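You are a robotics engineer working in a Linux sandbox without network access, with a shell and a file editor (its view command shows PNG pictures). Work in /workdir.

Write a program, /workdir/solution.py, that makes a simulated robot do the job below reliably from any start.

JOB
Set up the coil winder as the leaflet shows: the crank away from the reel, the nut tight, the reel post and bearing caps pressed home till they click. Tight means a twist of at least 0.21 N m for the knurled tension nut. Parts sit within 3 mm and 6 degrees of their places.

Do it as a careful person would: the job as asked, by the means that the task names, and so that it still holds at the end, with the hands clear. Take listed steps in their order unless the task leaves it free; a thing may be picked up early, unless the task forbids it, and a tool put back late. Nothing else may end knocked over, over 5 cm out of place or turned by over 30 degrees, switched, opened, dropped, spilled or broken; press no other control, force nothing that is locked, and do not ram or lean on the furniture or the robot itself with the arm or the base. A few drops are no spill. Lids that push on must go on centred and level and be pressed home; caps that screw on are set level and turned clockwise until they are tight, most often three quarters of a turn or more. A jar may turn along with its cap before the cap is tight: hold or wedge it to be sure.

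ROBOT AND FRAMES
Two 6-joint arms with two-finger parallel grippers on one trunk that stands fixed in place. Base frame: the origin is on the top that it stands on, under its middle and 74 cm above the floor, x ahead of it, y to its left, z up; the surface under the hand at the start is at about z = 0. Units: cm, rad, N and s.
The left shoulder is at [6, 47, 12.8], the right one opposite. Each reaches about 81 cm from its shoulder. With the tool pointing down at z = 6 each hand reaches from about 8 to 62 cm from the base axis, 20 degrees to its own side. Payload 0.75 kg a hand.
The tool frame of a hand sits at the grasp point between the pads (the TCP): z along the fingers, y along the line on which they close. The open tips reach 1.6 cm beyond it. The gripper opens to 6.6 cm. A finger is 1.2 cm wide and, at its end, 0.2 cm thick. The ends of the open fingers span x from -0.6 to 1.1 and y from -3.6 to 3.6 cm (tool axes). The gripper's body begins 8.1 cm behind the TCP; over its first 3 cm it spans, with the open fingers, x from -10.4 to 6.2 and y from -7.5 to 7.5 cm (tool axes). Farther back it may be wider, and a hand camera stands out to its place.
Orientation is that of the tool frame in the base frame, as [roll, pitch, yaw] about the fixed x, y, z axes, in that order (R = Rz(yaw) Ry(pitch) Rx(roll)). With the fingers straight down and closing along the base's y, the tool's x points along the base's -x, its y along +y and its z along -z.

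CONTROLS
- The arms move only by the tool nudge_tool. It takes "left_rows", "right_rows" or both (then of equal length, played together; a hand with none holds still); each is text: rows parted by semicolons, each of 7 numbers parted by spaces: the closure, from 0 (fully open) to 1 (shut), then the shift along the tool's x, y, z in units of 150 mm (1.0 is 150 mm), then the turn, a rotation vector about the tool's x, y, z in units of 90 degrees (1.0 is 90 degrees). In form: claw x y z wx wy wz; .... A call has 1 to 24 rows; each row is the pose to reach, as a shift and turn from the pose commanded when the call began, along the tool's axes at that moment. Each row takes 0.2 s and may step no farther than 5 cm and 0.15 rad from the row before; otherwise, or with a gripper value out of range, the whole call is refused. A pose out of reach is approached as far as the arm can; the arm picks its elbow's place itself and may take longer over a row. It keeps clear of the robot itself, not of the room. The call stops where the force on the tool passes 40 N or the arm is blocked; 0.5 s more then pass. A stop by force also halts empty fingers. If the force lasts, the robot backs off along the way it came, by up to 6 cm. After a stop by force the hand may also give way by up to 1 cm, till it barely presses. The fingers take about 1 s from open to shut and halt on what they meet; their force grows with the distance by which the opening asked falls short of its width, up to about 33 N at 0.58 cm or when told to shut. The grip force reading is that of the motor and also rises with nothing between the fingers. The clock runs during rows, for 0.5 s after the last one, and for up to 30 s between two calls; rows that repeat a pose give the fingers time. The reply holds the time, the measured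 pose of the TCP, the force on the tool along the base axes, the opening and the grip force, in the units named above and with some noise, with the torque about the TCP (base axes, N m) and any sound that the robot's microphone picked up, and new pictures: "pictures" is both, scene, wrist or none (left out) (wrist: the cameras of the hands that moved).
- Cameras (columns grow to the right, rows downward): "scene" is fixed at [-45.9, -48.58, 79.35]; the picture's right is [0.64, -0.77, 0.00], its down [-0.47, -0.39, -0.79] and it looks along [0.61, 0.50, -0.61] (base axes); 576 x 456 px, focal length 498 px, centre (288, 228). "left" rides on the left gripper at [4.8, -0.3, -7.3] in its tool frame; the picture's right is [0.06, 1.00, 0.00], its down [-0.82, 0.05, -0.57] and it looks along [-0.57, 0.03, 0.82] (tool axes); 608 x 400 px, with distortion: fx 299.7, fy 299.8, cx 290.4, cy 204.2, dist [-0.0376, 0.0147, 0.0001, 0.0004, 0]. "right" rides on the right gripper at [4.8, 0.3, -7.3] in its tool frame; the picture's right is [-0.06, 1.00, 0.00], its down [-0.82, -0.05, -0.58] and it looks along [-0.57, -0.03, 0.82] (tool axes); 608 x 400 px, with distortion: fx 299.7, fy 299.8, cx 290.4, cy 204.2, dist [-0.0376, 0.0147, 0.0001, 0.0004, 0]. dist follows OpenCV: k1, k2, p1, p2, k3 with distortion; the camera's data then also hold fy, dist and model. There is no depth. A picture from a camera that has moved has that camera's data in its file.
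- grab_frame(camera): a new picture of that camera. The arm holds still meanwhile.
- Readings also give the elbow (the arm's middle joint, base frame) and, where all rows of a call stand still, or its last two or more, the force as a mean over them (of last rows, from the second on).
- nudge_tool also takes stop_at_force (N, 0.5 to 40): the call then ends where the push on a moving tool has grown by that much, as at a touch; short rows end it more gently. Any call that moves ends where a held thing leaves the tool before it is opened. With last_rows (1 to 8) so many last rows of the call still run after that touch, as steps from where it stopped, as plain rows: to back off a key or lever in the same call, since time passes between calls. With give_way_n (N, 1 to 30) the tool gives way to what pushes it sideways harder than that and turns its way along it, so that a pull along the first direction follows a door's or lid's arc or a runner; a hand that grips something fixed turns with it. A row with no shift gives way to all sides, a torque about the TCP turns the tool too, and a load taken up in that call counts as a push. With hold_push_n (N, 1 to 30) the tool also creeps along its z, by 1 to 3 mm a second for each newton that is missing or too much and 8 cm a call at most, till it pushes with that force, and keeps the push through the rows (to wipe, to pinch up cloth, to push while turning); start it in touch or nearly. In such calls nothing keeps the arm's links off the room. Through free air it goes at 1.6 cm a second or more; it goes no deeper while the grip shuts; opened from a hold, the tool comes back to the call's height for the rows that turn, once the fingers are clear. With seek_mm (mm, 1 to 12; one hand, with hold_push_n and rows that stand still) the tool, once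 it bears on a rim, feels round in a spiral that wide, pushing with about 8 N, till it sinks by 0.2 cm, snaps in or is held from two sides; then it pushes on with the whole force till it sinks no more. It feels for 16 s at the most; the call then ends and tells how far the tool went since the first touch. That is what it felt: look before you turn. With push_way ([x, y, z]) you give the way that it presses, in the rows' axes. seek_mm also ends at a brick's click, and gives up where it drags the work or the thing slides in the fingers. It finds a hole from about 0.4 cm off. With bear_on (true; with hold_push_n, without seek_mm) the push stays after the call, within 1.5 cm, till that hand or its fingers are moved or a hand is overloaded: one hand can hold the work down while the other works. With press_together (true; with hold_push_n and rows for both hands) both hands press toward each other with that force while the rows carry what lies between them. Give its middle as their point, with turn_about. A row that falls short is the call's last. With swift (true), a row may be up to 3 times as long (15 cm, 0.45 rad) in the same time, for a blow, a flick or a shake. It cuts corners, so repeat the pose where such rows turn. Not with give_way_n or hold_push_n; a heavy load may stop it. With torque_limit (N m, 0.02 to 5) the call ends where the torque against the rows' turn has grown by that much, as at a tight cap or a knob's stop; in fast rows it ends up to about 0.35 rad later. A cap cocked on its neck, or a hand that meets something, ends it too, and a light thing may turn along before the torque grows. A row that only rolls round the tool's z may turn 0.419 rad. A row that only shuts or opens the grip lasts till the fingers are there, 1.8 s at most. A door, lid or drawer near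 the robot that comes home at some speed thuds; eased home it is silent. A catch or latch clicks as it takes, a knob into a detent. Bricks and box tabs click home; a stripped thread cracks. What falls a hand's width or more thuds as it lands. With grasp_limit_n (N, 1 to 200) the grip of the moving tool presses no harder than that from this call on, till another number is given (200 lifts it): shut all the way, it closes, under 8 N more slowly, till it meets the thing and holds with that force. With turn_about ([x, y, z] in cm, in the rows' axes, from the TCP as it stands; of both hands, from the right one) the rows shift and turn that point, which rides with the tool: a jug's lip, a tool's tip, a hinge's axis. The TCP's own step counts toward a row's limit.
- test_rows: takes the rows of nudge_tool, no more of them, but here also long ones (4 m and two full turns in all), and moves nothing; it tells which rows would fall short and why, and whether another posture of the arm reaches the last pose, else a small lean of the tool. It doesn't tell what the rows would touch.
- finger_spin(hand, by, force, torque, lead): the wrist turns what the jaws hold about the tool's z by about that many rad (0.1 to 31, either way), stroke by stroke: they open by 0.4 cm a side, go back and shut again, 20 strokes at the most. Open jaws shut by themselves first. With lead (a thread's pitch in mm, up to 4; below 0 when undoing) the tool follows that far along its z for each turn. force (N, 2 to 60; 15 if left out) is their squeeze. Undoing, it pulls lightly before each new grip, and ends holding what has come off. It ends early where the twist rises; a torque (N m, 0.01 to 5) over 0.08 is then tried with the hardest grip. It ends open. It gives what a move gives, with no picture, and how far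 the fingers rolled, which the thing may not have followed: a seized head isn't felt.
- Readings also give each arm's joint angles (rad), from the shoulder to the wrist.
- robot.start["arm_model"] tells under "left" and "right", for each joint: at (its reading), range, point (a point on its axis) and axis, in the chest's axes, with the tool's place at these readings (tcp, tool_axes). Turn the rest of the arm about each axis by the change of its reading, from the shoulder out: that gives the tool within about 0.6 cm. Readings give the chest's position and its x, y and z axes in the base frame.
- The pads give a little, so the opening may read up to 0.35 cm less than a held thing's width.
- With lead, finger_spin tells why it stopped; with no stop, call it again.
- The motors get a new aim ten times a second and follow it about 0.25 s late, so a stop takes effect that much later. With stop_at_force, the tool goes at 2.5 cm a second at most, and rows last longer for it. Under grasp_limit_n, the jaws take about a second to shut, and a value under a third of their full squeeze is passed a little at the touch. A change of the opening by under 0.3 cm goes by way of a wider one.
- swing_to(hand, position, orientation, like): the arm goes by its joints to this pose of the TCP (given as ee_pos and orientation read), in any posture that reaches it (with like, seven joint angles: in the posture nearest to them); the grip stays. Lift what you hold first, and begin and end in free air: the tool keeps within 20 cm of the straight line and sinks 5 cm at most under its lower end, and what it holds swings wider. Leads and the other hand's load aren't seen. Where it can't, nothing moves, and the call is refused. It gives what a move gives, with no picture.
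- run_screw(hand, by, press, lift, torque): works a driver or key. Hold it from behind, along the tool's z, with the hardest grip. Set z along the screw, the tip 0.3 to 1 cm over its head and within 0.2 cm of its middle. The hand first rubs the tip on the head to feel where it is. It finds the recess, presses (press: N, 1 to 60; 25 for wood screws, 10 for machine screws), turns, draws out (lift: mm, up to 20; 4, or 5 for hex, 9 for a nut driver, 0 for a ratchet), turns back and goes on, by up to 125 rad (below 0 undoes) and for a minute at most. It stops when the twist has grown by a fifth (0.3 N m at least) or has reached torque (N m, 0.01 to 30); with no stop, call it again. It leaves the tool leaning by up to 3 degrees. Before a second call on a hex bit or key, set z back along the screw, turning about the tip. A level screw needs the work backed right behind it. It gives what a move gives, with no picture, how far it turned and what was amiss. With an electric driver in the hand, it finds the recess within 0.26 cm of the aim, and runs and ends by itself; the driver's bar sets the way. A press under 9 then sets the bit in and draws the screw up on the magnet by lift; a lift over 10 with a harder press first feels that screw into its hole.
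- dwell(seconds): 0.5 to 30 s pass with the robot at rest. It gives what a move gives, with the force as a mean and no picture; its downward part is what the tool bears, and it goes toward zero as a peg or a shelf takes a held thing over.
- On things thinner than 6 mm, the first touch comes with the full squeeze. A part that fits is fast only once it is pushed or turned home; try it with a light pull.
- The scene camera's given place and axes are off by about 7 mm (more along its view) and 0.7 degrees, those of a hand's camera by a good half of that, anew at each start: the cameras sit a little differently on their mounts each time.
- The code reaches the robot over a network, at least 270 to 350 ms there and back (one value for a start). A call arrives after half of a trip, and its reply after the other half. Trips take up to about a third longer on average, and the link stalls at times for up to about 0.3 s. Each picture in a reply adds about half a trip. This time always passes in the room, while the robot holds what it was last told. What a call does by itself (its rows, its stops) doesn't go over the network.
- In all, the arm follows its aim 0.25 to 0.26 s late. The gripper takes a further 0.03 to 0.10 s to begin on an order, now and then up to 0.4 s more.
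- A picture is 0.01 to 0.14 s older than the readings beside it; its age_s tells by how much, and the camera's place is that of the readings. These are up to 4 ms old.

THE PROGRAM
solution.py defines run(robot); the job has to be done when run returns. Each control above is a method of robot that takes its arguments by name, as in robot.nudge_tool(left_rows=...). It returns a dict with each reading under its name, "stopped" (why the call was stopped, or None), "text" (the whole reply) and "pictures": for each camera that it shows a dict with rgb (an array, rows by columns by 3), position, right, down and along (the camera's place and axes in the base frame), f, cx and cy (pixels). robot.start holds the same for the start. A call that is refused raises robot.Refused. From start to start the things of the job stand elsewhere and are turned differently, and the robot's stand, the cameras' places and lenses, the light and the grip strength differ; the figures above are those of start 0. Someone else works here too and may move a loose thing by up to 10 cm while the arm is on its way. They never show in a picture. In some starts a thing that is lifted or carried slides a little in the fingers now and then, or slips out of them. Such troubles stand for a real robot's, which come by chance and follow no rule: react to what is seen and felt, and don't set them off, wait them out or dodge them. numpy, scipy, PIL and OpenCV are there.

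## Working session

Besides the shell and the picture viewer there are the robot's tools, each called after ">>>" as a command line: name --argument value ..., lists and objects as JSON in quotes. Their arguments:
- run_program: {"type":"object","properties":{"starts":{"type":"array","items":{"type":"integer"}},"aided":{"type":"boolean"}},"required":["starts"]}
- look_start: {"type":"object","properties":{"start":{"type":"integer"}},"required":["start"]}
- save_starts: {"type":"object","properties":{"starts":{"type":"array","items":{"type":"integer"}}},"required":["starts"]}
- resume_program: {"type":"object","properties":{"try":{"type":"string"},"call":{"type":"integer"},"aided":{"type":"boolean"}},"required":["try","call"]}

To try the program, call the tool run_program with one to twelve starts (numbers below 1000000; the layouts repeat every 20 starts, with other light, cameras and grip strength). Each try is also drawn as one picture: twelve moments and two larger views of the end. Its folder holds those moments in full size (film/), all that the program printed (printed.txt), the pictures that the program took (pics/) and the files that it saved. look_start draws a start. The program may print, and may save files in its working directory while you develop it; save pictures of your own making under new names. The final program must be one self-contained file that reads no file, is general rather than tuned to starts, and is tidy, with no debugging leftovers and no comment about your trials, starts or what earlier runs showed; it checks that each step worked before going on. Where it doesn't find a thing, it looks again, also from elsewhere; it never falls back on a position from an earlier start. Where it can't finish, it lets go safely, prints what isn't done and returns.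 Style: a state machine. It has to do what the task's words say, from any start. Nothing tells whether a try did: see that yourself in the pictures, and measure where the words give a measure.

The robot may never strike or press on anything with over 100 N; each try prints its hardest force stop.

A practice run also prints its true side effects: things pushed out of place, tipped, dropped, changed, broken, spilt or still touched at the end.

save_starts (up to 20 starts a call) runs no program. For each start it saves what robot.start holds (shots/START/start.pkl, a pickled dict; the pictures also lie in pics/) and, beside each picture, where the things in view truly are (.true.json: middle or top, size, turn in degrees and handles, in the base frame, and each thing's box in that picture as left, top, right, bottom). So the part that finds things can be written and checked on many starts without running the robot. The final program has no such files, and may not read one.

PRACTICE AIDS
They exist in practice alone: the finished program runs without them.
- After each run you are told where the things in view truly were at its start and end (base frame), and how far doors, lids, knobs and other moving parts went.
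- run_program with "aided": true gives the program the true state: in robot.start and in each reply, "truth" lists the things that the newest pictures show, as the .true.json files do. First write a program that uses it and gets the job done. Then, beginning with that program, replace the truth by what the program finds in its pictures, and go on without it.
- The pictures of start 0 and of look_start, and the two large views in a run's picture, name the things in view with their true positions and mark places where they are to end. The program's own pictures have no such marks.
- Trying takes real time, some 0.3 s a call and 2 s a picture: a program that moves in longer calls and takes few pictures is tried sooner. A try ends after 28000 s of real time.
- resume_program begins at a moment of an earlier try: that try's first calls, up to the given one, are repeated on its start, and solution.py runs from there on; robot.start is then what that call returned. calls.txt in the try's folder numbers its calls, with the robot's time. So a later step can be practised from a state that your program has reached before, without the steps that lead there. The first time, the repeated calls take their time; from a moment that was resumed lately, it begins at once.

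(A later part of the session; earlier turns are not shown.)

```bash
cd /workdir && ls && wc -l src/*
```

```text
dev
n
pics
py
runs
shots
solution.py
src
start0
v
  105 src/a_geometry.py
  205 src/b_camera.py
   69 src/c_plate.py
   96 src/d1_solids.py
  108 src/d2_parts.py
  149 src/e_model.py
  169 src/f_arm.py
  140 src/g_bench.py
  158 src/h_plan.py
  190 src/i_find.py
  141 src/j_crew.py
  359 src/k_job.py
 1889 total
```

```bash
cd /workdir && cat src/k_job.py
```

```text
# -------------------------------------------------------------------------------- the state machine

# Shifts and turns by which a part is offered to its seat again when it has come down on the rim.
TAPS = [np.zeros(6)] + [np.r_[0.17 * rot(0.8 * math.pi * k * Z) @ X, 0, 0, (k % 3 - 1) * 1.5 * DEG]
                        for k in range(1, 6)]
NUT_TWIST, NUT_TIGHT = 0.35, 0.28
STROKE = np.linspace(2.7, -2.2, 7)
MOST_TRIES = 12


class Job:
    """Each state is a method that does its work, checks it, and returns the next state."""

    def __init__(self, robot):
        self.crew = Crew(robot)
        self.arms, self.bench = self.crew.arms, self.crew.bench
        self.steps, self.hints = list(LEAFLET), []
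        self.move = self.seat = self.foot_seen = None
        self.tries = self.taps = self.surveys = self.nut_turns = 0

    @property
    def step(self):
        return self.steps[0]

    def count_try(self):
        self.tries += 1
        return self.tries <= MOST_TRIES

    def calibrate(self):
        """Finds the plate, calibrates both arms on it, and maps the bench."""
        if not self.count_try():
            return self.finish
        survey, sightings, plate = [], [], None
        for arm in self.arms:
            arm.swing(arm.joints_for(arm.parking))
        for arm in self.arms:
            survey += self.crew.survey(arm, 0.3 * math.sin(2 * (self.tries - 1)))
            plate = plate or search_plate(survey)
            if plate is None:
                self.arms.reverse()
                raise Setback("the base plate was not found")
            views = self.crew.plate_views(arm, plate.p)
            if not find_mount(arm, views + survey[-len(SURVEY):]):
                raise Setback(f"the {arm.name} camera does not show its fingers")
            for view in views:
                view.update()
            seen = max((self.crew.plate_sightings(views, plate @ level_pose(0, 0, 0, yaw)) for yaw in (0, math.pi)), key=len)
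            note("sightings", arm.name, len(seen), len(views), plate.p)  #dev
            if len(seen) < 5:
                raise Setback(f"the {arm.name} camera saw too little of the base plate")
            sightings += seen
            found = arm.model.tool(seen[0].q) @ arm.model.mount @ seen[0].pose
            plate = level_pose(*found.p[:2], PLATE_TOP, found.yaw)
        self.bench.pose = plate
        calibrate(self.arms, sightings)
        for view in survey:
            view.update()
        self.crew.learn_wood(survey)
        self.crew.look_for_parts(survey, BENCH_AREA)
        self.bench.clutter = Clutter(self.bench, survey)
        note("plate", self.bench.pose.p, self.bench.pose.yaw / DEG, np.array([(s.arm.model.tool(s.q) @ s.arm.model.mount @ s.pose).minus(self.bench.pose) for s in sightings]).std(0) * MM)  #dev
        for p in self.bench.parts: note(" found", p.kind.name, p.likeness, p.middle, p.pose.tilt / DEG, truth(p))  #dev
        self.tries = 0
        return self.choose

    def choose(self):
        """Plans the next move toward the leaflet's next step."""
        if not self.steps or not self.count_try():
            return self.finish
        if any(part.kind is NUT and part.fitted for part in self.bench.parts) and self.step.kind is NUT:
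            return self.reach_nut
        for part in self.bench.loose():
            if part.likeness < PLAIN and not part.examined and part in self.bench.parts:
                self.crew.examine(part)
        parts = [part for part in self.bench.loose() if part.kind is self.step.kind]
        if not parts or (self.hints and self.bench.missing()):
            return self.search
        self.hints = []
        if self.step.kind is POST and self.foot_seen is not parts[0]:
            if not self.crew.find_foot(parts[0]):
                return self.lose(parts[0])
            self.foot_seen = parts[0]
        self.move, self.taps = cheapest(plan(self.bench, self.arms, part, self.step) for part in parts), 0
        if not self.move:
            print(f"No way was found to take the {self.step.kind.name}; looking again.")
            return self.lose(parts[0])
        self.move.part.pose = self.move.source
        m = self.move; note("== plan", m.part.kind.name, m.arm.name, m.cost, m.width, m.opening, "lean", 180 - (m.source @ m.hold).tilt / DEG, 180 - (m.target @ m.hold).tilt / DEG, m.to_seat, m.target.p)  #dev
        return self.look

    def lose(self, part):
        """Takes a part off the record, to be searched for round the place where it last was."""
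        note("lose", part.kind.name, part.middle)  #dev
        self.bench.parts.remove(part)
        self.hints = [(part.middle, 30, 20), (part.middle, 20, 11)]
        return self.choose

    def search(self):
        """Looks for missing parts, first round where they last were and then all over the bench."""
        likely = [(self.step.kind, self.bench.pose @ self.step.seat)]
        if self.hints:
            point, distance, reach = self.hints.pop()
            views = self.crew.views_round(self.bench.floor(point) + Z, distance, 25 * DEG, 4)
            self.crew.look_for_parts(views, around(point, reach), likely)
        else:
            self.surveys += 1
            turn = 0.4 * math.sin(2 * self.surveys)
            views = [view for arm in self.arms for view in self.crew.survey(arm, turn)]
            self.crew.look_for_parts(views, BENCH_AREA, likely)
        for p in self.bench.loose(): note(" has", p.kind.name, p.likeness, p.middle, p.pose.tilt / DEG, truth(p))  #dev
        return self.choose

    def look(self):
        """Locates the part from just above its grip; it or its neighbours may have been moved."""
        move, part = self.move, self.move.part
        view = self.crew.view_before(move.arm, part, part.pose @ move.hold, move.opening)
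        score, fit = best_fit(self.bench, part, [view], 0.5, (10, 5, 2, 2), floor_sigma(part))
        note("look", score, fit.count, fit.pose.minus(part.pose) * MM, truth(Part(part.kind, fit.pose))); show("look " + part.kind.name, view, (part.kind.solid, fit.pose))  #dev
        if score < DOUBTFUL:
            return self.lose(part)
        before, neighbours = part.corners, self.bench.loose()
        part.pose = fit.pose
        self.crew.forget_gone([view])
        self.hints = [(other.middle, 24, 14) for other in neighbours if other not in self.bench.parts]
        if norm(part.corners - before).max() > 0.6:
            self.foot_seen = None
            return self.choose
        return self.choose if self.hints else self.pick

    def pick(self):
        """Puts the fingers round the part, sees that it is still between them, grips it and lifts it."""
        move, part, arm = self.move, self.move.part, self.move.arm
        tool = part.pose @ move.hold
        arm.learn()
        arm.line(tool + (LIFT - 0.5) * Z, opening=move.opening, rest=2)
        for height in (2.2, 1.0, 0.5, 0.2, 0):
            arm.learn()
            arm.line(tool + height * Z, picture=not height)
            if norm(arm.tool.p - tool.p - height * Z) > 0.45 + 0.1 * height:
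                self.lose(part)
                raise Setback(f"the fingers did not get round the {part.kind.name}")
        view = arm.look()
        score, fit = best_fit(self.bench, part, [view], 0, (8, 3, 2), floor_sigma(part) * [0.1, 0.1, 1, 1, 1, 0.1])
        note("between", score, fit.count, fit.pose.minus(part.pose) * MM, truth(part)); show("between " + part.kind.name, view, (part.kind.solid, fit.pose))  #dev
        if score < ABSENT:
            arm.rise(LIFT)
            return self.lose(part)
        arm.grip(move.width + 0.4)
        arm.grip(0)
        note("closed", arm.opening, arm.reply[arm.name + "_grasp_force"], arm.tool.minus(tool) * MM)  #dev
        if not arm.grips(move.width):
            self.lose(part)
            raise Setback(f"the fingers did not close on the {part.kind.name}")
        planned = move.hold.inv()
        arm.load, arm.held = part, planned.moved((arm.tool.inv() @ part.pose).minus(planned) * [1, 0, 1, 0, 1, 0])
        at_seat = norm((part.pose.p - (self.bench.pose @ self.step.seat).p)[:2]) < 1
        arm.rise(self.step.depth + 2 if at_seat else LIFT)
        return self.carry

    def carry(self):
        """Brings the part over its place, and sees how it sits in the fingers and where the plate is."""
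        move, part, arm = self.move, self.move.part, self.move.arm
        height = self.step.depth + 1.8 if move.to_seat else LIFT - 0.5
        view = self.crew.view_from(arm, move.target @ arm.held.inv() + height * Z)
        if not arm.grips(move.width):
            raise Setback(f"the {part.kind.name} is not in the grip as it was")
        part.pose = view.tool @ arm.held
        note("expected", truth(part), "lean", 180 - view.tool.tilt / DEG, view.tool.R[:, 2], arm.opening)  #dev
        expected, part.pose = part.pose, in_hand(part, view)
        arm.held = view.tool.inv() @ part.pose
        if norm(part.pose.p - expected.p) > 0.5 and self.count_try():
            return self.carry
        arm.learn()
        if not move.to_seat:
            return self.set_down
        plate = fit_shape(PLATE, self.bench.pose, [view], [0.1, 0.1, 0.002, 1e-4, 1e-4, 1e-3], (6, 3, 2),
                          self.bench.hider(None))
        self.seat = plate.pose @ self.bench.pose.inv() @ move.target if plate.support > 0.7 else move.target
        note("plate", plate.support, plate.count, self.seat.minus(move.target) * MM)  #dev
        return self.insert

    def set_down(self):
        move, arm = self.move, self.move.arm
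        tool = move.target @ arm.held.inv()
        arm.settle(tool, (1.2, 0.7))
        height = arm.sink(tool, 2)
        note("set down", height)  #dev
        self.release()
        self.foot_seen = None
        return self.choose

    def release(self):
        move, arm = self.move, self.move.arm
        arm.press(0)
        arm.grip(min(move.width + 0.8, FULL_OPENING))
        arm.load, move.part.pose = None, move.target
        arm.rise(max(LIFT, self.step.depth + 2 if move.to_seat else 0) - 0.2)

    def insert(self):
        """Offers the part to its seat and lets it slide down."""
        arm, depth = self.move.arm, self.step.depth
        arm.clicks = 0
        tool = self.seat.moved(TAPS[self.taps % len(TAPS)]) @ arm.held.inv()
        arm.settle(tool + (depth + 0.25) * Z)
        note("settled", arm.tool.minus(tool + (depth + 0.25) * Z) * MM)  #dev
        height = arm.sink(tool, 3, depth - 0.5)
        for force in (3, 5, 7):
            note("sunk", height, arm.tool.minus(tool) * MM, arm.reply[arm.name + "_force"], arm.clicks)  #dev
            if height < 0.25 or arm.clicks > 0:
                break
            arm.wiggle(force)
            height, before = arm.sink(tool, force, depth - 0.5), height
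            if min(height, before) > depth - 0.3:
                break
        if height < min(0.9, depth - 0.45) or arm.clicks > 0:
            return self.press
        self.taps += 1
        arm.press(0)
        arm.line(tool + (depth + 1.5) * Z, step=0.7)
        if self.taps % len(TAPS) == 0:
            self.move = next(set_downs(self.bench, [replace(self.move, to_seat=False)], self.move.part),
                             replace(self.move, target=self.move.source, to_seat=False))
            raise Setback(f"the {self.step.kind.name} did not go into its seat")
        return self.insert if self.taps % 3 else self.carry

    def press(self):
        """Presses the part home, till it clicks if it is one that does."""
        arm = self.move.arm
        arm.press(7)
        for force in (11, 15, 19, 24) if self.step.clicks else ():
            note("pressed", (arm.tool @ arm.held).minus(self.seat) * MM, arm.reply[arm.name + "_force"], arm.clicks)  #dev
            if arm.clicks > 0:
                break
            arm.wiggle(force)
        note("pressed", (arm.tool @ arm.held).minus(self.seat) * MM, arm.reply[arm.name + "_force"], arm.clicks)  #dev
        self.release()
        return self.check

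    def check(self):
        """Looks whether the part sits in its seat."""
        move, part, arm = self.move, self.move.part, self.move.arm
        views = [self.crew.view_before(arm, part, move.target @ move.hold, arm.opening_asked)]
        for more in (True, False):
            score, fit = best_fit(self.bench, part, views, 0, (10, 5, 2, 2), [0.03, 0.03, 0.5, 0.02, 0.02, 0.02])
            miss = norm(fit.pose(part.kind.solid.middle) - part.middle)
            note("check", score, fit.count, fit.pose.minus(part.pose) * MM, truth(part)); show("check " + part.kind.name, views[-1], (part.kind.solid, fit.pose))  #dev
            if score > DOUBTFUL and miss < 0.28:
                break
            if not more:
                return self.lose(part)
            views += self.crew.views_round(part.middle, 13 + part.kind.solid.radius, 45 * DEG, 2)
        if self.step.clicks and arm.clicks < 1:
            raise Setback(f"the {part.kind.name} did not click home")
        part.fitted = True
        return self.reach_nut if part.kind is NUT else self.advance

    def nut_grips(self, turns):
        """The joint angles with which the hand grips the nut, at turns about the post."""
        nut, arm = self.move.part, self.move.arm
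        way = nut.pose.p - arm.model.shoulder
        axes = rot((math.atan2(way[1], way[0]) + np.array(turns))[..., None] * Z) @ TOOL_DOWN
        return arm.joints_for(Pose(nut.pose.p + NUT.pinches[0][0] * Z - axes @ PAD, axes))

    def reach_nut(self):
        arm = self.move.arm
        above = arm.model.tool(self.nut_grips(STROKE[0])) + 3 * Z
        self.crew.park(but=arm)
        self.crew.travel(arm, arm.joints_for(above), opening=self.move.width + 1.4)
        return self.run_nut

    def run_nut(self):
        """One stroke in a light grip; where the nut begins to resist, it is tightened in the hardest grip."""
        nut, arm, tight = self.move.part, self.move.arm, False
        arm.settle(arm.model.tool(self.nut_grips(STROKE[0])), (0.4, 0))
        arm.grip(0, grasp_limit_n=12)
        for first, last in zip(STROKE, STROKE[1:]):
            if not arm.grips(self.move.width) or norm((arm.tool(PAD) - nut.pose.p)[:2]) > 0.45:
                raise Setback("the fingers are not round the nut")
            arm.follow(self.nut_grips(np.linspace(first, last, 7)[1:]))
            self.nut_turns += (first - last) / (2 * math.pi)
            nut.pose = self.move.target + min(self.nut_turns * NUT_PITCH, NUT_TRAVEL) * -Z
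            note("stroke", self.nut_turns, arm.opening, (arm.q - arm.goal)[5] * 1000, arm.twist_felt, (arm.tool(PAD) - nut.pose.p) * 10, arm.reply[arm.name + "_force"])  #dev
            overdue = last == STROKE[-1] and self.nut_turns * NUT_PITCH > NUT_TRAVEL
            if arm.twist_felt > 0.14 or overdue:
                arm.grip(0, grasp_limit_n=200)
                tight = arm.twist(NUT_TWIST) > NUT_TIGHT
                arm.look(); note("twisted", tight, truth(nut))  #dev
                break
        if tight:
            arm.press(12)
        arm.press(0)
        arm.grip(self.move.width + 1.4, grasp_limit_n=200)
        if tight:
            arm.rise(3.5)
            return self.advance
        if self.nut_turns * NUT_PITCH > 2 * NUT_TRAVEL:
            raise Setback("the nut does not get tight")
        arm.follow(self.nut_grips(np.linspace(last, STROKE[0], 16)), swift=True, rest=1)
        return self.run_nut

    def advance(self):
        self.steps.pop(0)
        self.tries = 0
        return self.choose

    def recover(self):
        """Gets the hands into free air after a setback, and finds out whether the part is still held."""
        if not self.count_try():
            return self.finish
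        for arm in self.arms:
            if arm.load and arm.opening < 0.7:
                arm.load.pose = arm.tool @ arm.held
                self.lose(arm.load)
                arm.load = None
            if not arm.load and self.move and arm is self.move.arm:
                arm.grip(min(max(arm.opening + 0.5, self.move.opening), FULL_OPENING), grasp_limit_n=200)
            if not arm.aim_known:
                arm.send([arm.aim + 3 * Z])
                arm.swing(arm.q)
            elif arm.tool.p[2] < 15:
                arm.rise(LIFT)
        if not self.bench.clutter:
            return self.calibrate
        return self.carry if self.move and self.move.arm.load else self.choose

    def finish(self):
        """Puts down what is still held and takes both hands clear."""
        for arm in self.arms:
            if arm.load:
                lowest = (arm.tool @ arm.held)(arm.load.kind.solid.corners)[:, 2].min()
                arm.load = None
                arm.sink(arm.tool + lowest * -Z, 2)
                arm.press(0)
                arm.grip(min(arm.opening + 1, FULL_OPENING))
                arm.rise(LIFT)
        self.crew.park()

    def report(self):
        if self.steps:
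            print("Not done:", ", ".join(step.kind.name for step in self.steps))
        else:
            print("The coil winder is set up.")


def run(robot):
    job = Job(robot)
    state = job.calibrate
    job, state = resume(robot, job, state)  #dev
    while state:
        checkpoint(job, state)  #dev
        try:
            state = state()
        except (Setback, robot.Refused) as setback:
            print(f"Setback in state {state.__name__}: {setback}")
            note("SETBACK", state.__name__, setback)  #dev
            state = None if state == job.finish else job.recover
    job.report()
```

```bash
cd /workdir && cat src/j_crew.py src/f_arm.py
```

```text
# ------------------------------------------------------------------- going about and looking around

# Places of the left hand for its survey, mirrored for the right: distance and azimuth from the
# shoulder, and the hand's turn from that azimuth (degrees).
SURVEY = [(28, -10, 60), (22, -30, 120), (34, -40, 90), (34, -50, 60), (40, -50, 35), (28, -30, 20),
          (34, -60, 10), (28, -60, -30), (34, -60, -60), (34, -60, -90), (28, -40, -120), (24, -10, -120)]
# Attitudes in which it calibrates on the plate: turn, pitch and roll (degrees), and the camera's height.
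CALIBRATION = [(-130, 0, 0, 19), (-80, -15, 12, 24), (-40, 0, -15, 19), (0, -20, 0, 25),
               (-15, 0, 0, 18), (30, 0, 15, 20), (80, -15, -12, 24), (130, 0, 0, 19)]
PLAIN, DOUBTFUL, ABSENT = 0.68, 0.45, 0.25


def around(point, reach):
    return point[:2] - reach, point[:2] + reach


class Crew:
    """Both arms, taking turns at the bench."""

    def __init__(self, robot):
        self.arms = [Arm(robot, "right"), Arm(robot, "left")]
        self.bench = Bench(self.arms)

    def travel(self, arm, q, **options):
        spheres, skip = hand_spheres(max(arm.opening, options.get("opening", 0))), []
        if arm.load:
            load, skip = part_spheres(arm.load.kind.solid), [arm.load]
            spheres = np.vstack([spheres, np.c_[arm.held(load[:, :3]), load[:, 3]]])
        arm.bias = np.zeros(6)
        arm.follow(route(self.bench, arm, q, spheres, skip), **options)

    def park(self, but=None):
        for arm in self.arms:
            if arm is not but and norm(arm.tool.p - arm.parking.p) > 4:
                self.travel(arm, arm.joints_for(arm.parking))

    def view_from(self, arm, pose, **options):
        self.park(but=arm)
        self.travel(arm, arm.joints_for(pose), rest=2, picture=True, **options)
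        return arm.look()

    def survey(self, arm, turn=0.0):
        """Views of an arm's half of the bench."""
        views = []
        for distance, azimuth, yaw in np.array(SURVEY) * [1, arm.side * DEG, arm.side * DEG]:
            place = arm.model.shoulder * [1, 1, 0] + rot(azimuth * Z) @ [distance, 0, 24]
            views.append(self.view_from(arm, Pose(place, rot((azimuth + yaw + turn) * Z) @ TOOL_DOWN),
                                        opening=FULL_OPENING))
        return views

    def plate_views(self, arm, middle):
        """Views of the plate with every joint of the wrist in many positions."""
        views = []
        for yaw, pitch, roll, height in np.array(CALIBRATION) * [arm.side * DEG, DEG, arm.side * DEG, 1]:
            for aside in range(6, 20):
                point = middle + arm.side * aside * Y
                way = point - arm.model.shoulder
                axes = rot((math.atan2(way[1], way[0]) + yaw) * Z) @ rot(-pitch * Y) @ rot(roll * X) @ TOOL_DOWN
                sight = axes @ [-0.3, 0, 0.95]
                pose = Pose(point + sight * height / sight[2] - axes @ arm.model.mount.p, axes)
                if not np.isnan(arm.model.joints_for(Pose.stack([pose, pose + 1.5 * unit(way * [1, 1, 0])]))).any():
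                    views.append(self.view_from(arm, pose, opening=FULL_OPENING))
                    break
        return views

    def plate_sightings(self, views, near):
        guesses_by_view = [(view, search_plate([view], near)) for view in views]
        fits = [(view, fit_shape(PLATE, guess, [view], FREE, (20, 12, 6, 3, 2)))
                for view, guess in guesses_by_view if guess]
        return [sighting(view, self.bench, fit) for view, fit in fits if fit.support > 0.7]

    def learn_wood(self, views):
        """Takes each camera's colour of the bench top as its reference."""
        points = self.bench.floor(floor_grid(((5, -50), (42, 50)), 1))
        points = points[points[..., 2] == 0]
        for arm in self.arms:
            seen = [sample(view.image, view.project(points))[view.shows(points)] for view in views if view.arm is arm]
            arm.wood = np.median(tones(np.vstack(seen)), 0)

    def views_round(self, point, distance, slant, count):
        arm, tools = viewpoints(self.bench, self.arms, point, distance, slant, count)
        return [self.view_from(arm, tool, opening=FULL_OPENING) for tool in tools]

    def view_before(self, arm, part, tool, opening):
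        """A view of a part with the hand turned as in the pose `tool` and drawn back from it."""
        sights = arm.model.mount.p + np.array([12, 13.5, 15, 17, 19, 22])[:, None] * SIGHT
        tools = Pose.stack([Pose(part.middle - tool.R @ sight, tool.R) for sight in sights])
        q = arm.model.joints_for(tools) + 0 * arm.model.joints_for(tools + Z)
        clear = self.bench.clearance(arm, q, hand_spheres(FULL_OPENING)) > 0.8
        clear &= placed(tools, hand_spheres(FULL_OPENING)[:12])[..., 2].min(-1) > part.corners[:, 2].max() + 1
        if clear.any():
            return self.view_from(arm, tools[clear.argmax()], opening=FULL_OPENING)
        return self.view_from(arm, tool + LIFT * Z, opening=opening)

    def forget_gone(self, views):
        """Takes the loose parts off the record that the views should show and do not."""
        for part in self.bench.loose():
            near = [view for view in views_of(self.bench, part, views, share=0.8) if norm(view.pose.p - part.middle) < 30]
            if near and best_fit(self.bench, part, near, 0.4)[0] < ABSENT:
                note("gone", part.kind.name, part.middle)  #dev
                self.bench.parts.remove(part)

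    def look_for_parts(self, views, area, likely=()):
        self.forget_gone(views)
        if views and self.bench.missing():
            find_parts(self.bench, views, area, [(MANDREL, self.bench.pose @ IN_CRADLE), *likely])

    def examine(self, part):
        """Finds a part afresh from nearby; what cannot be found again was no part."""
        views = self.views_round(part.middle, 13 + part.kind.solid.radius, 30 * DEG, 3)
        if len(views) > 1:
            self.bench.parts.remove(part)
            known = list(self.bench.parts)
            self.look_for_parts(views, around(part.middle, 5 + part.kind.solid.radius))
            for found in set(self.bench.parts) - set(known):
                found.examined = True
                note("examined", part.kind.name, part.likeness, found.kind.name, found.likeness, found.middle)  #dev
            for view in views: show("examine", view, (part.kind.solid, part.pose))  #dev
        part.examined = True

    def find_foot(self, post):
        """Finds how the square foot under the post's flange is turned; tells whether that worked."""
        views = self.views_round(post.pose(0.8 * Z), 14, (56 if post.pose.tilt < 0.5 else 30) * DEG, 3)
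        if not views:
            return False
        post.pose = best_fit(self.bench, post, views, 0.5)[1].pose
        hidden, inward = self.bench.hider(post), post.pose.inv()

        def not_foot(points, view):
            return hidden(points, view) | (inward(points)[:, 2] > 1.4)

        fits = [fit_shape(POST.solid, post.pose @ level_pose(0, 0, 0, yaw * DEG), views,
                          [0.03, 0.03, 0.03, 0.001, 0.001, 0.2], (4, 2, 2), not_foot, post.pose.R)
                for yaw in range(0, 90, 10)]
        best = max(fits, key=lambda fit: fit.support)
        note("foot", [round(f.support, 2) for f in fits], [round(wrap(f.pose.yaw / DEG, 90), 1) for f in fits], best.count)  #dev
        for view in views: show("foot", view, (POST.solid, best.pose))  #dev
        post.pose = best.pose
        return best.support > DOUBTFUL


# ---------------------------------------------------------------------------------- moving an arm

class Setback(Exception):
    """A step did not go as it should."""


class Arm:
    """Moves one hand by true poses, making up for the sag and the friction of its joints."""
    ROW_SHIFT, ROW_TURN, ROWS = 4.6, 0.14, 24
    STIFFNESS = np.array([4300, 26500, 22700, 7800, 3700, 1040])

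    def __init__(self, robot, name):
        self.robot, self.name, self.side = robot, name, 1 if name == "left" else -1
        self.model = ArmModel(robot.start, name)
        self.lens = Lens(robot.start["pictures"][name])
        self.opening_asked, self.bias, self.clicks = FULL_OPENING, np.zeros(6), 0
        self.wood, self.aim_known = None, False
        self.load, self.held = None, None
        self.parking = Pose([30, 42 * self.side, 24], TOOL_DOWN)
        self.read(robot.start)
        self.goal, self.aim = self.q, pose_of(robot.start, name)

    def read(self, reply):
        self.reply = reply
        angles = np.array(reply[self.name + "_joint angles"])[self.model.joints]
        self.q = self.model.solve(pose_of(reply, self.name), angles)
        self.opening = reply[self.name + "_width"]
        heard = reply.get("heard") or ""
        self.clicks += heard.count("snap") + heard.count("click") - heard.count("pop")

    @property
    def tool(self):
        return self.model.tool(self.q)

    @property
    def twist_felt(self):
        """The torque (N m) against a clockwise turn of the wrist."""
        return -pose_of(self.reply, self.name).R[:, 2] @ self.reply[self.name + "_moment"]

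    def joints_for(self, pose):
        q = self.model.joints_for(pose)
        if np.isnan(q).any():
            raise Setback(f"a pose is out of the {self.name} arm's reach")
        return q

    def lead(self, q, travel):
        """How far the motors must be aimed beyond joint angles q to get there by `travel`."""
        reach = norm(self.model.chain(q)[1][..., 4, :2] - self.model.shoulder[:2])[..., None]
        sag = np.array([0, 6.3, -7.3, 0, 0, 0]) - reach * [0, 0.55, 0, 0, 0, 0]
        friction = np.array([1.3, 1.5, 6.0, 2.5, 2.6, 1.7]) + reach * [0, 0.18, 0, 0, 0, 0]
        return (sag + friction * np.clip(travel / 0.003, -1, 1)) / 1000 + self.bias

    def send(self, aims, picture=False, **options):
        """Runs rows that lead the motors' aim through these poses."""
        rows, turn = [], self.ROW_TURN * (3 if options.get("swift") else 1)
        for before, after in zip([self.aim] + aims, aims):
            step = after.minus(before)
            count = int(max(norm(step[:3]) / self.ROW_SHIFT, norm(step[3:]) / turn)) + 1
            rows += [before.moved(step * (k + 1) / count) for k in range(count)]
        closure = float(np.clip(1 - self.opening_asked / FULL_OPENING, 0, 1))
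        while rows:
            batch, rows = Pose.stack(rows[:self.ROWS]), rows[self.ROWS:]
            steps = (self.aim.inv() @ batch).minus(Pose()) / np.repeat([15, math.pi / 2], 3)
            options[self.name + "_rows"] = ";".join(" ".join(f"{v:.6f}" for v in (closure, *s)) for s in steps)
            self.read(self.robot.nudge_tool(pictures="wrist" if picture and not rows else "none", **options))
            self.aim = batch[-1]
            if self.reply["stopped"]:
                self.goal, self.aim, self.aim_known = self.q, pose_of(self.reply, self.name), False
                raise Setback(f"the {self.name} arm stopped: {self.reply['stopped']}")

    def follow(self, path, opening=None, rest=0, **options):
        """Goes through rows of joint angles and then stands still for `rest` rows."""
        path = np.atleast_2d(path)
        self.opening_asked = self.opening_asked if opening is None else opening
        aims = self.model.chain(path + self.lead(path, np.diff(path, axis=0, prepend=[self.q])))[0]
        self.goal = path[-1]
        self.send([aims[k] for k in range(len(path))] + [aims[-1]] * rest, **options)

    def rows_between(self, start, end, shift=3.5):
        poses = self.model.chain(np.linspace(start, end, 13))[0]
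        steps = poses[1:].minus(poses[:-1])
        count = int(12 * max(norm(steps[:, :3]).max() / shift, norm(steps[:, 3:]).max() / 0.125)) + 1
        return np.linspace(start, end, count + 1)[1:]

    def line(self, pose, step=2.0, **options):
        """Goes straight to a pose, `step` cm a row."""
        start = self.model.tool(self.goal)
        way = pose.minus(start)
        count = int(max(norm(way[:3]) / step, norm(way[3:]) / 0.1)) + 1
        self.follow(self.joints_for(start.moved(np.linspace(0, way, count + 1)[1:])), **options)

    def give(self):
        """How far each joint's aim must be led for the fingers to press down with one newton."""
        tool, points, axes = self.model.chain(self.q + self.model.errors[:6])
        return -np.cross(axes, tool(PAD) - points)[:, 2] / self.STIFFNESS

    def press(self, force, **options):
        """Presses down where the hand is, free of side forces."""
        self.follow(self.q + np.outer([0.5, 1, 1], force * self.give()), **options)

    def wiggle(self, force):
        """Presses down while the hand makes a small circle, which frees a part that binds."""
        ring = self.tool.moved(np.c_[circle(0.12, count=8), np.zeros((8, 3))])
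        self.follow(np.vstack([self.joints_for(ring), self.q]) + force * self.give())
        self.press(force)

    def twist(self, torque):
        """Turns the wrist clockwise in small steps till it meets this torque (N m); gives the torque felt twice."""
        felt, followed, start = [0.0, self.twist_felt], 0.0, self.q[5]
        while sorted(felt)[-2] < torque and len(felt) < 50 and self.q[5] > self.model.limits[5, 0] + 0.15:
            if start - self.q[5] > (0.1 if max(felt[-2:]) < 0.3 * torque else 0.5):
                break
            step = np.clip(100 * (1.1 * torque - felt[-1]) / self.STIFFNESS[5] + 0.7 * followed, 0.002, 0.05)
            before = self.q[5]
            self.follow(self.goal - step * np.eye(6)[5], rest=2)
            followed = before - self.q[5]
            felt.append(self.twist_felt)
            note(" twist", followed * 1000, (self.q[5] - self.goal[5]) * 1000, self.twist_felt, self.opening)  #dev
        return sorted(felt)[-2]

    def rise(self, height):
        """Goes straight up by a height, or as far as the arm reaches."""
        poses = self.model.tool(self.goal).moved(np.linspace(0, height, 21)[:, None] * np.eye(6)[2])
        self.line(poses[max((~np.isnan(self.model.joints_for(poses)[:, 0])).sum() - 1, 0)], step=1.0)

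    def settle(self, pose, heights=(0.9, 0.55, 0.25, 0)):
        """Comes down on a pose in short steps, each making up for the error of the one before."""
        for height in heights:
            self.line(pose + height * Z)
            self.learn()

    def sink(self, pose, force, free_below=0.0):
        """Lowers the hand toward a pose, and beyond, till it bears on something; gives the height left."""
        sag = max(force * self.give() @ (self.give() * self.STIFFNESS), 0.3)
        aim = self.model.tool(self.goal).p[2] - pose.p[2]
        while True:
            height = self.tool.p[2] - pose.p[2]
            if height - aim > sag or height < -0.8:
                return height
            aim = height - (0.85 if 1 < height < free_below else min(1.3 * sag, sag + 0.3))
            self.line(pose + aim * Z, step=0.4)

    def learn(self):
        """Takes part of the error left by a move in free air into the next ones."""
        self.bias = np.clip(self.bias + 0.5 * (self.goal - self.q), -0.04, 0.04)

    def grip(self, opening, **options):
        """Moves the fingers alone."""
        self.opening_asked = opening
        self.send([self.aim] * 2, **options)

    def grips(self, width):
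        return -0.45 < self.opening - width < 0.15

    def swing(self, q):
        """Goes to joint angles by an absolute order, after which the motors' aim is known again."""
        self.goal, self.bias, self.aim_known = q, np.zeros(6), True
        self.aim = self.model.chain(q + self.lead(q, 0 * q))[0]
        like = np.zeros(7)
        like[self.model.joints] = q
        self.read(self.robot.swing_to(hand=self.name, position=self.aim.p.tolist(), like=like.tolist(),
                                      orientation=Rotation.from_matrix(self.aim.R).as_euler("xyz").tolist()))

    def look(self):
        if self.name not in (self.reply.get("pictures") or {}):
            self.send([self.aim], picture=True)
        return View(self, self.reply["pictures"].pop(self.name)["rgb"], self.q, self.opening)
```

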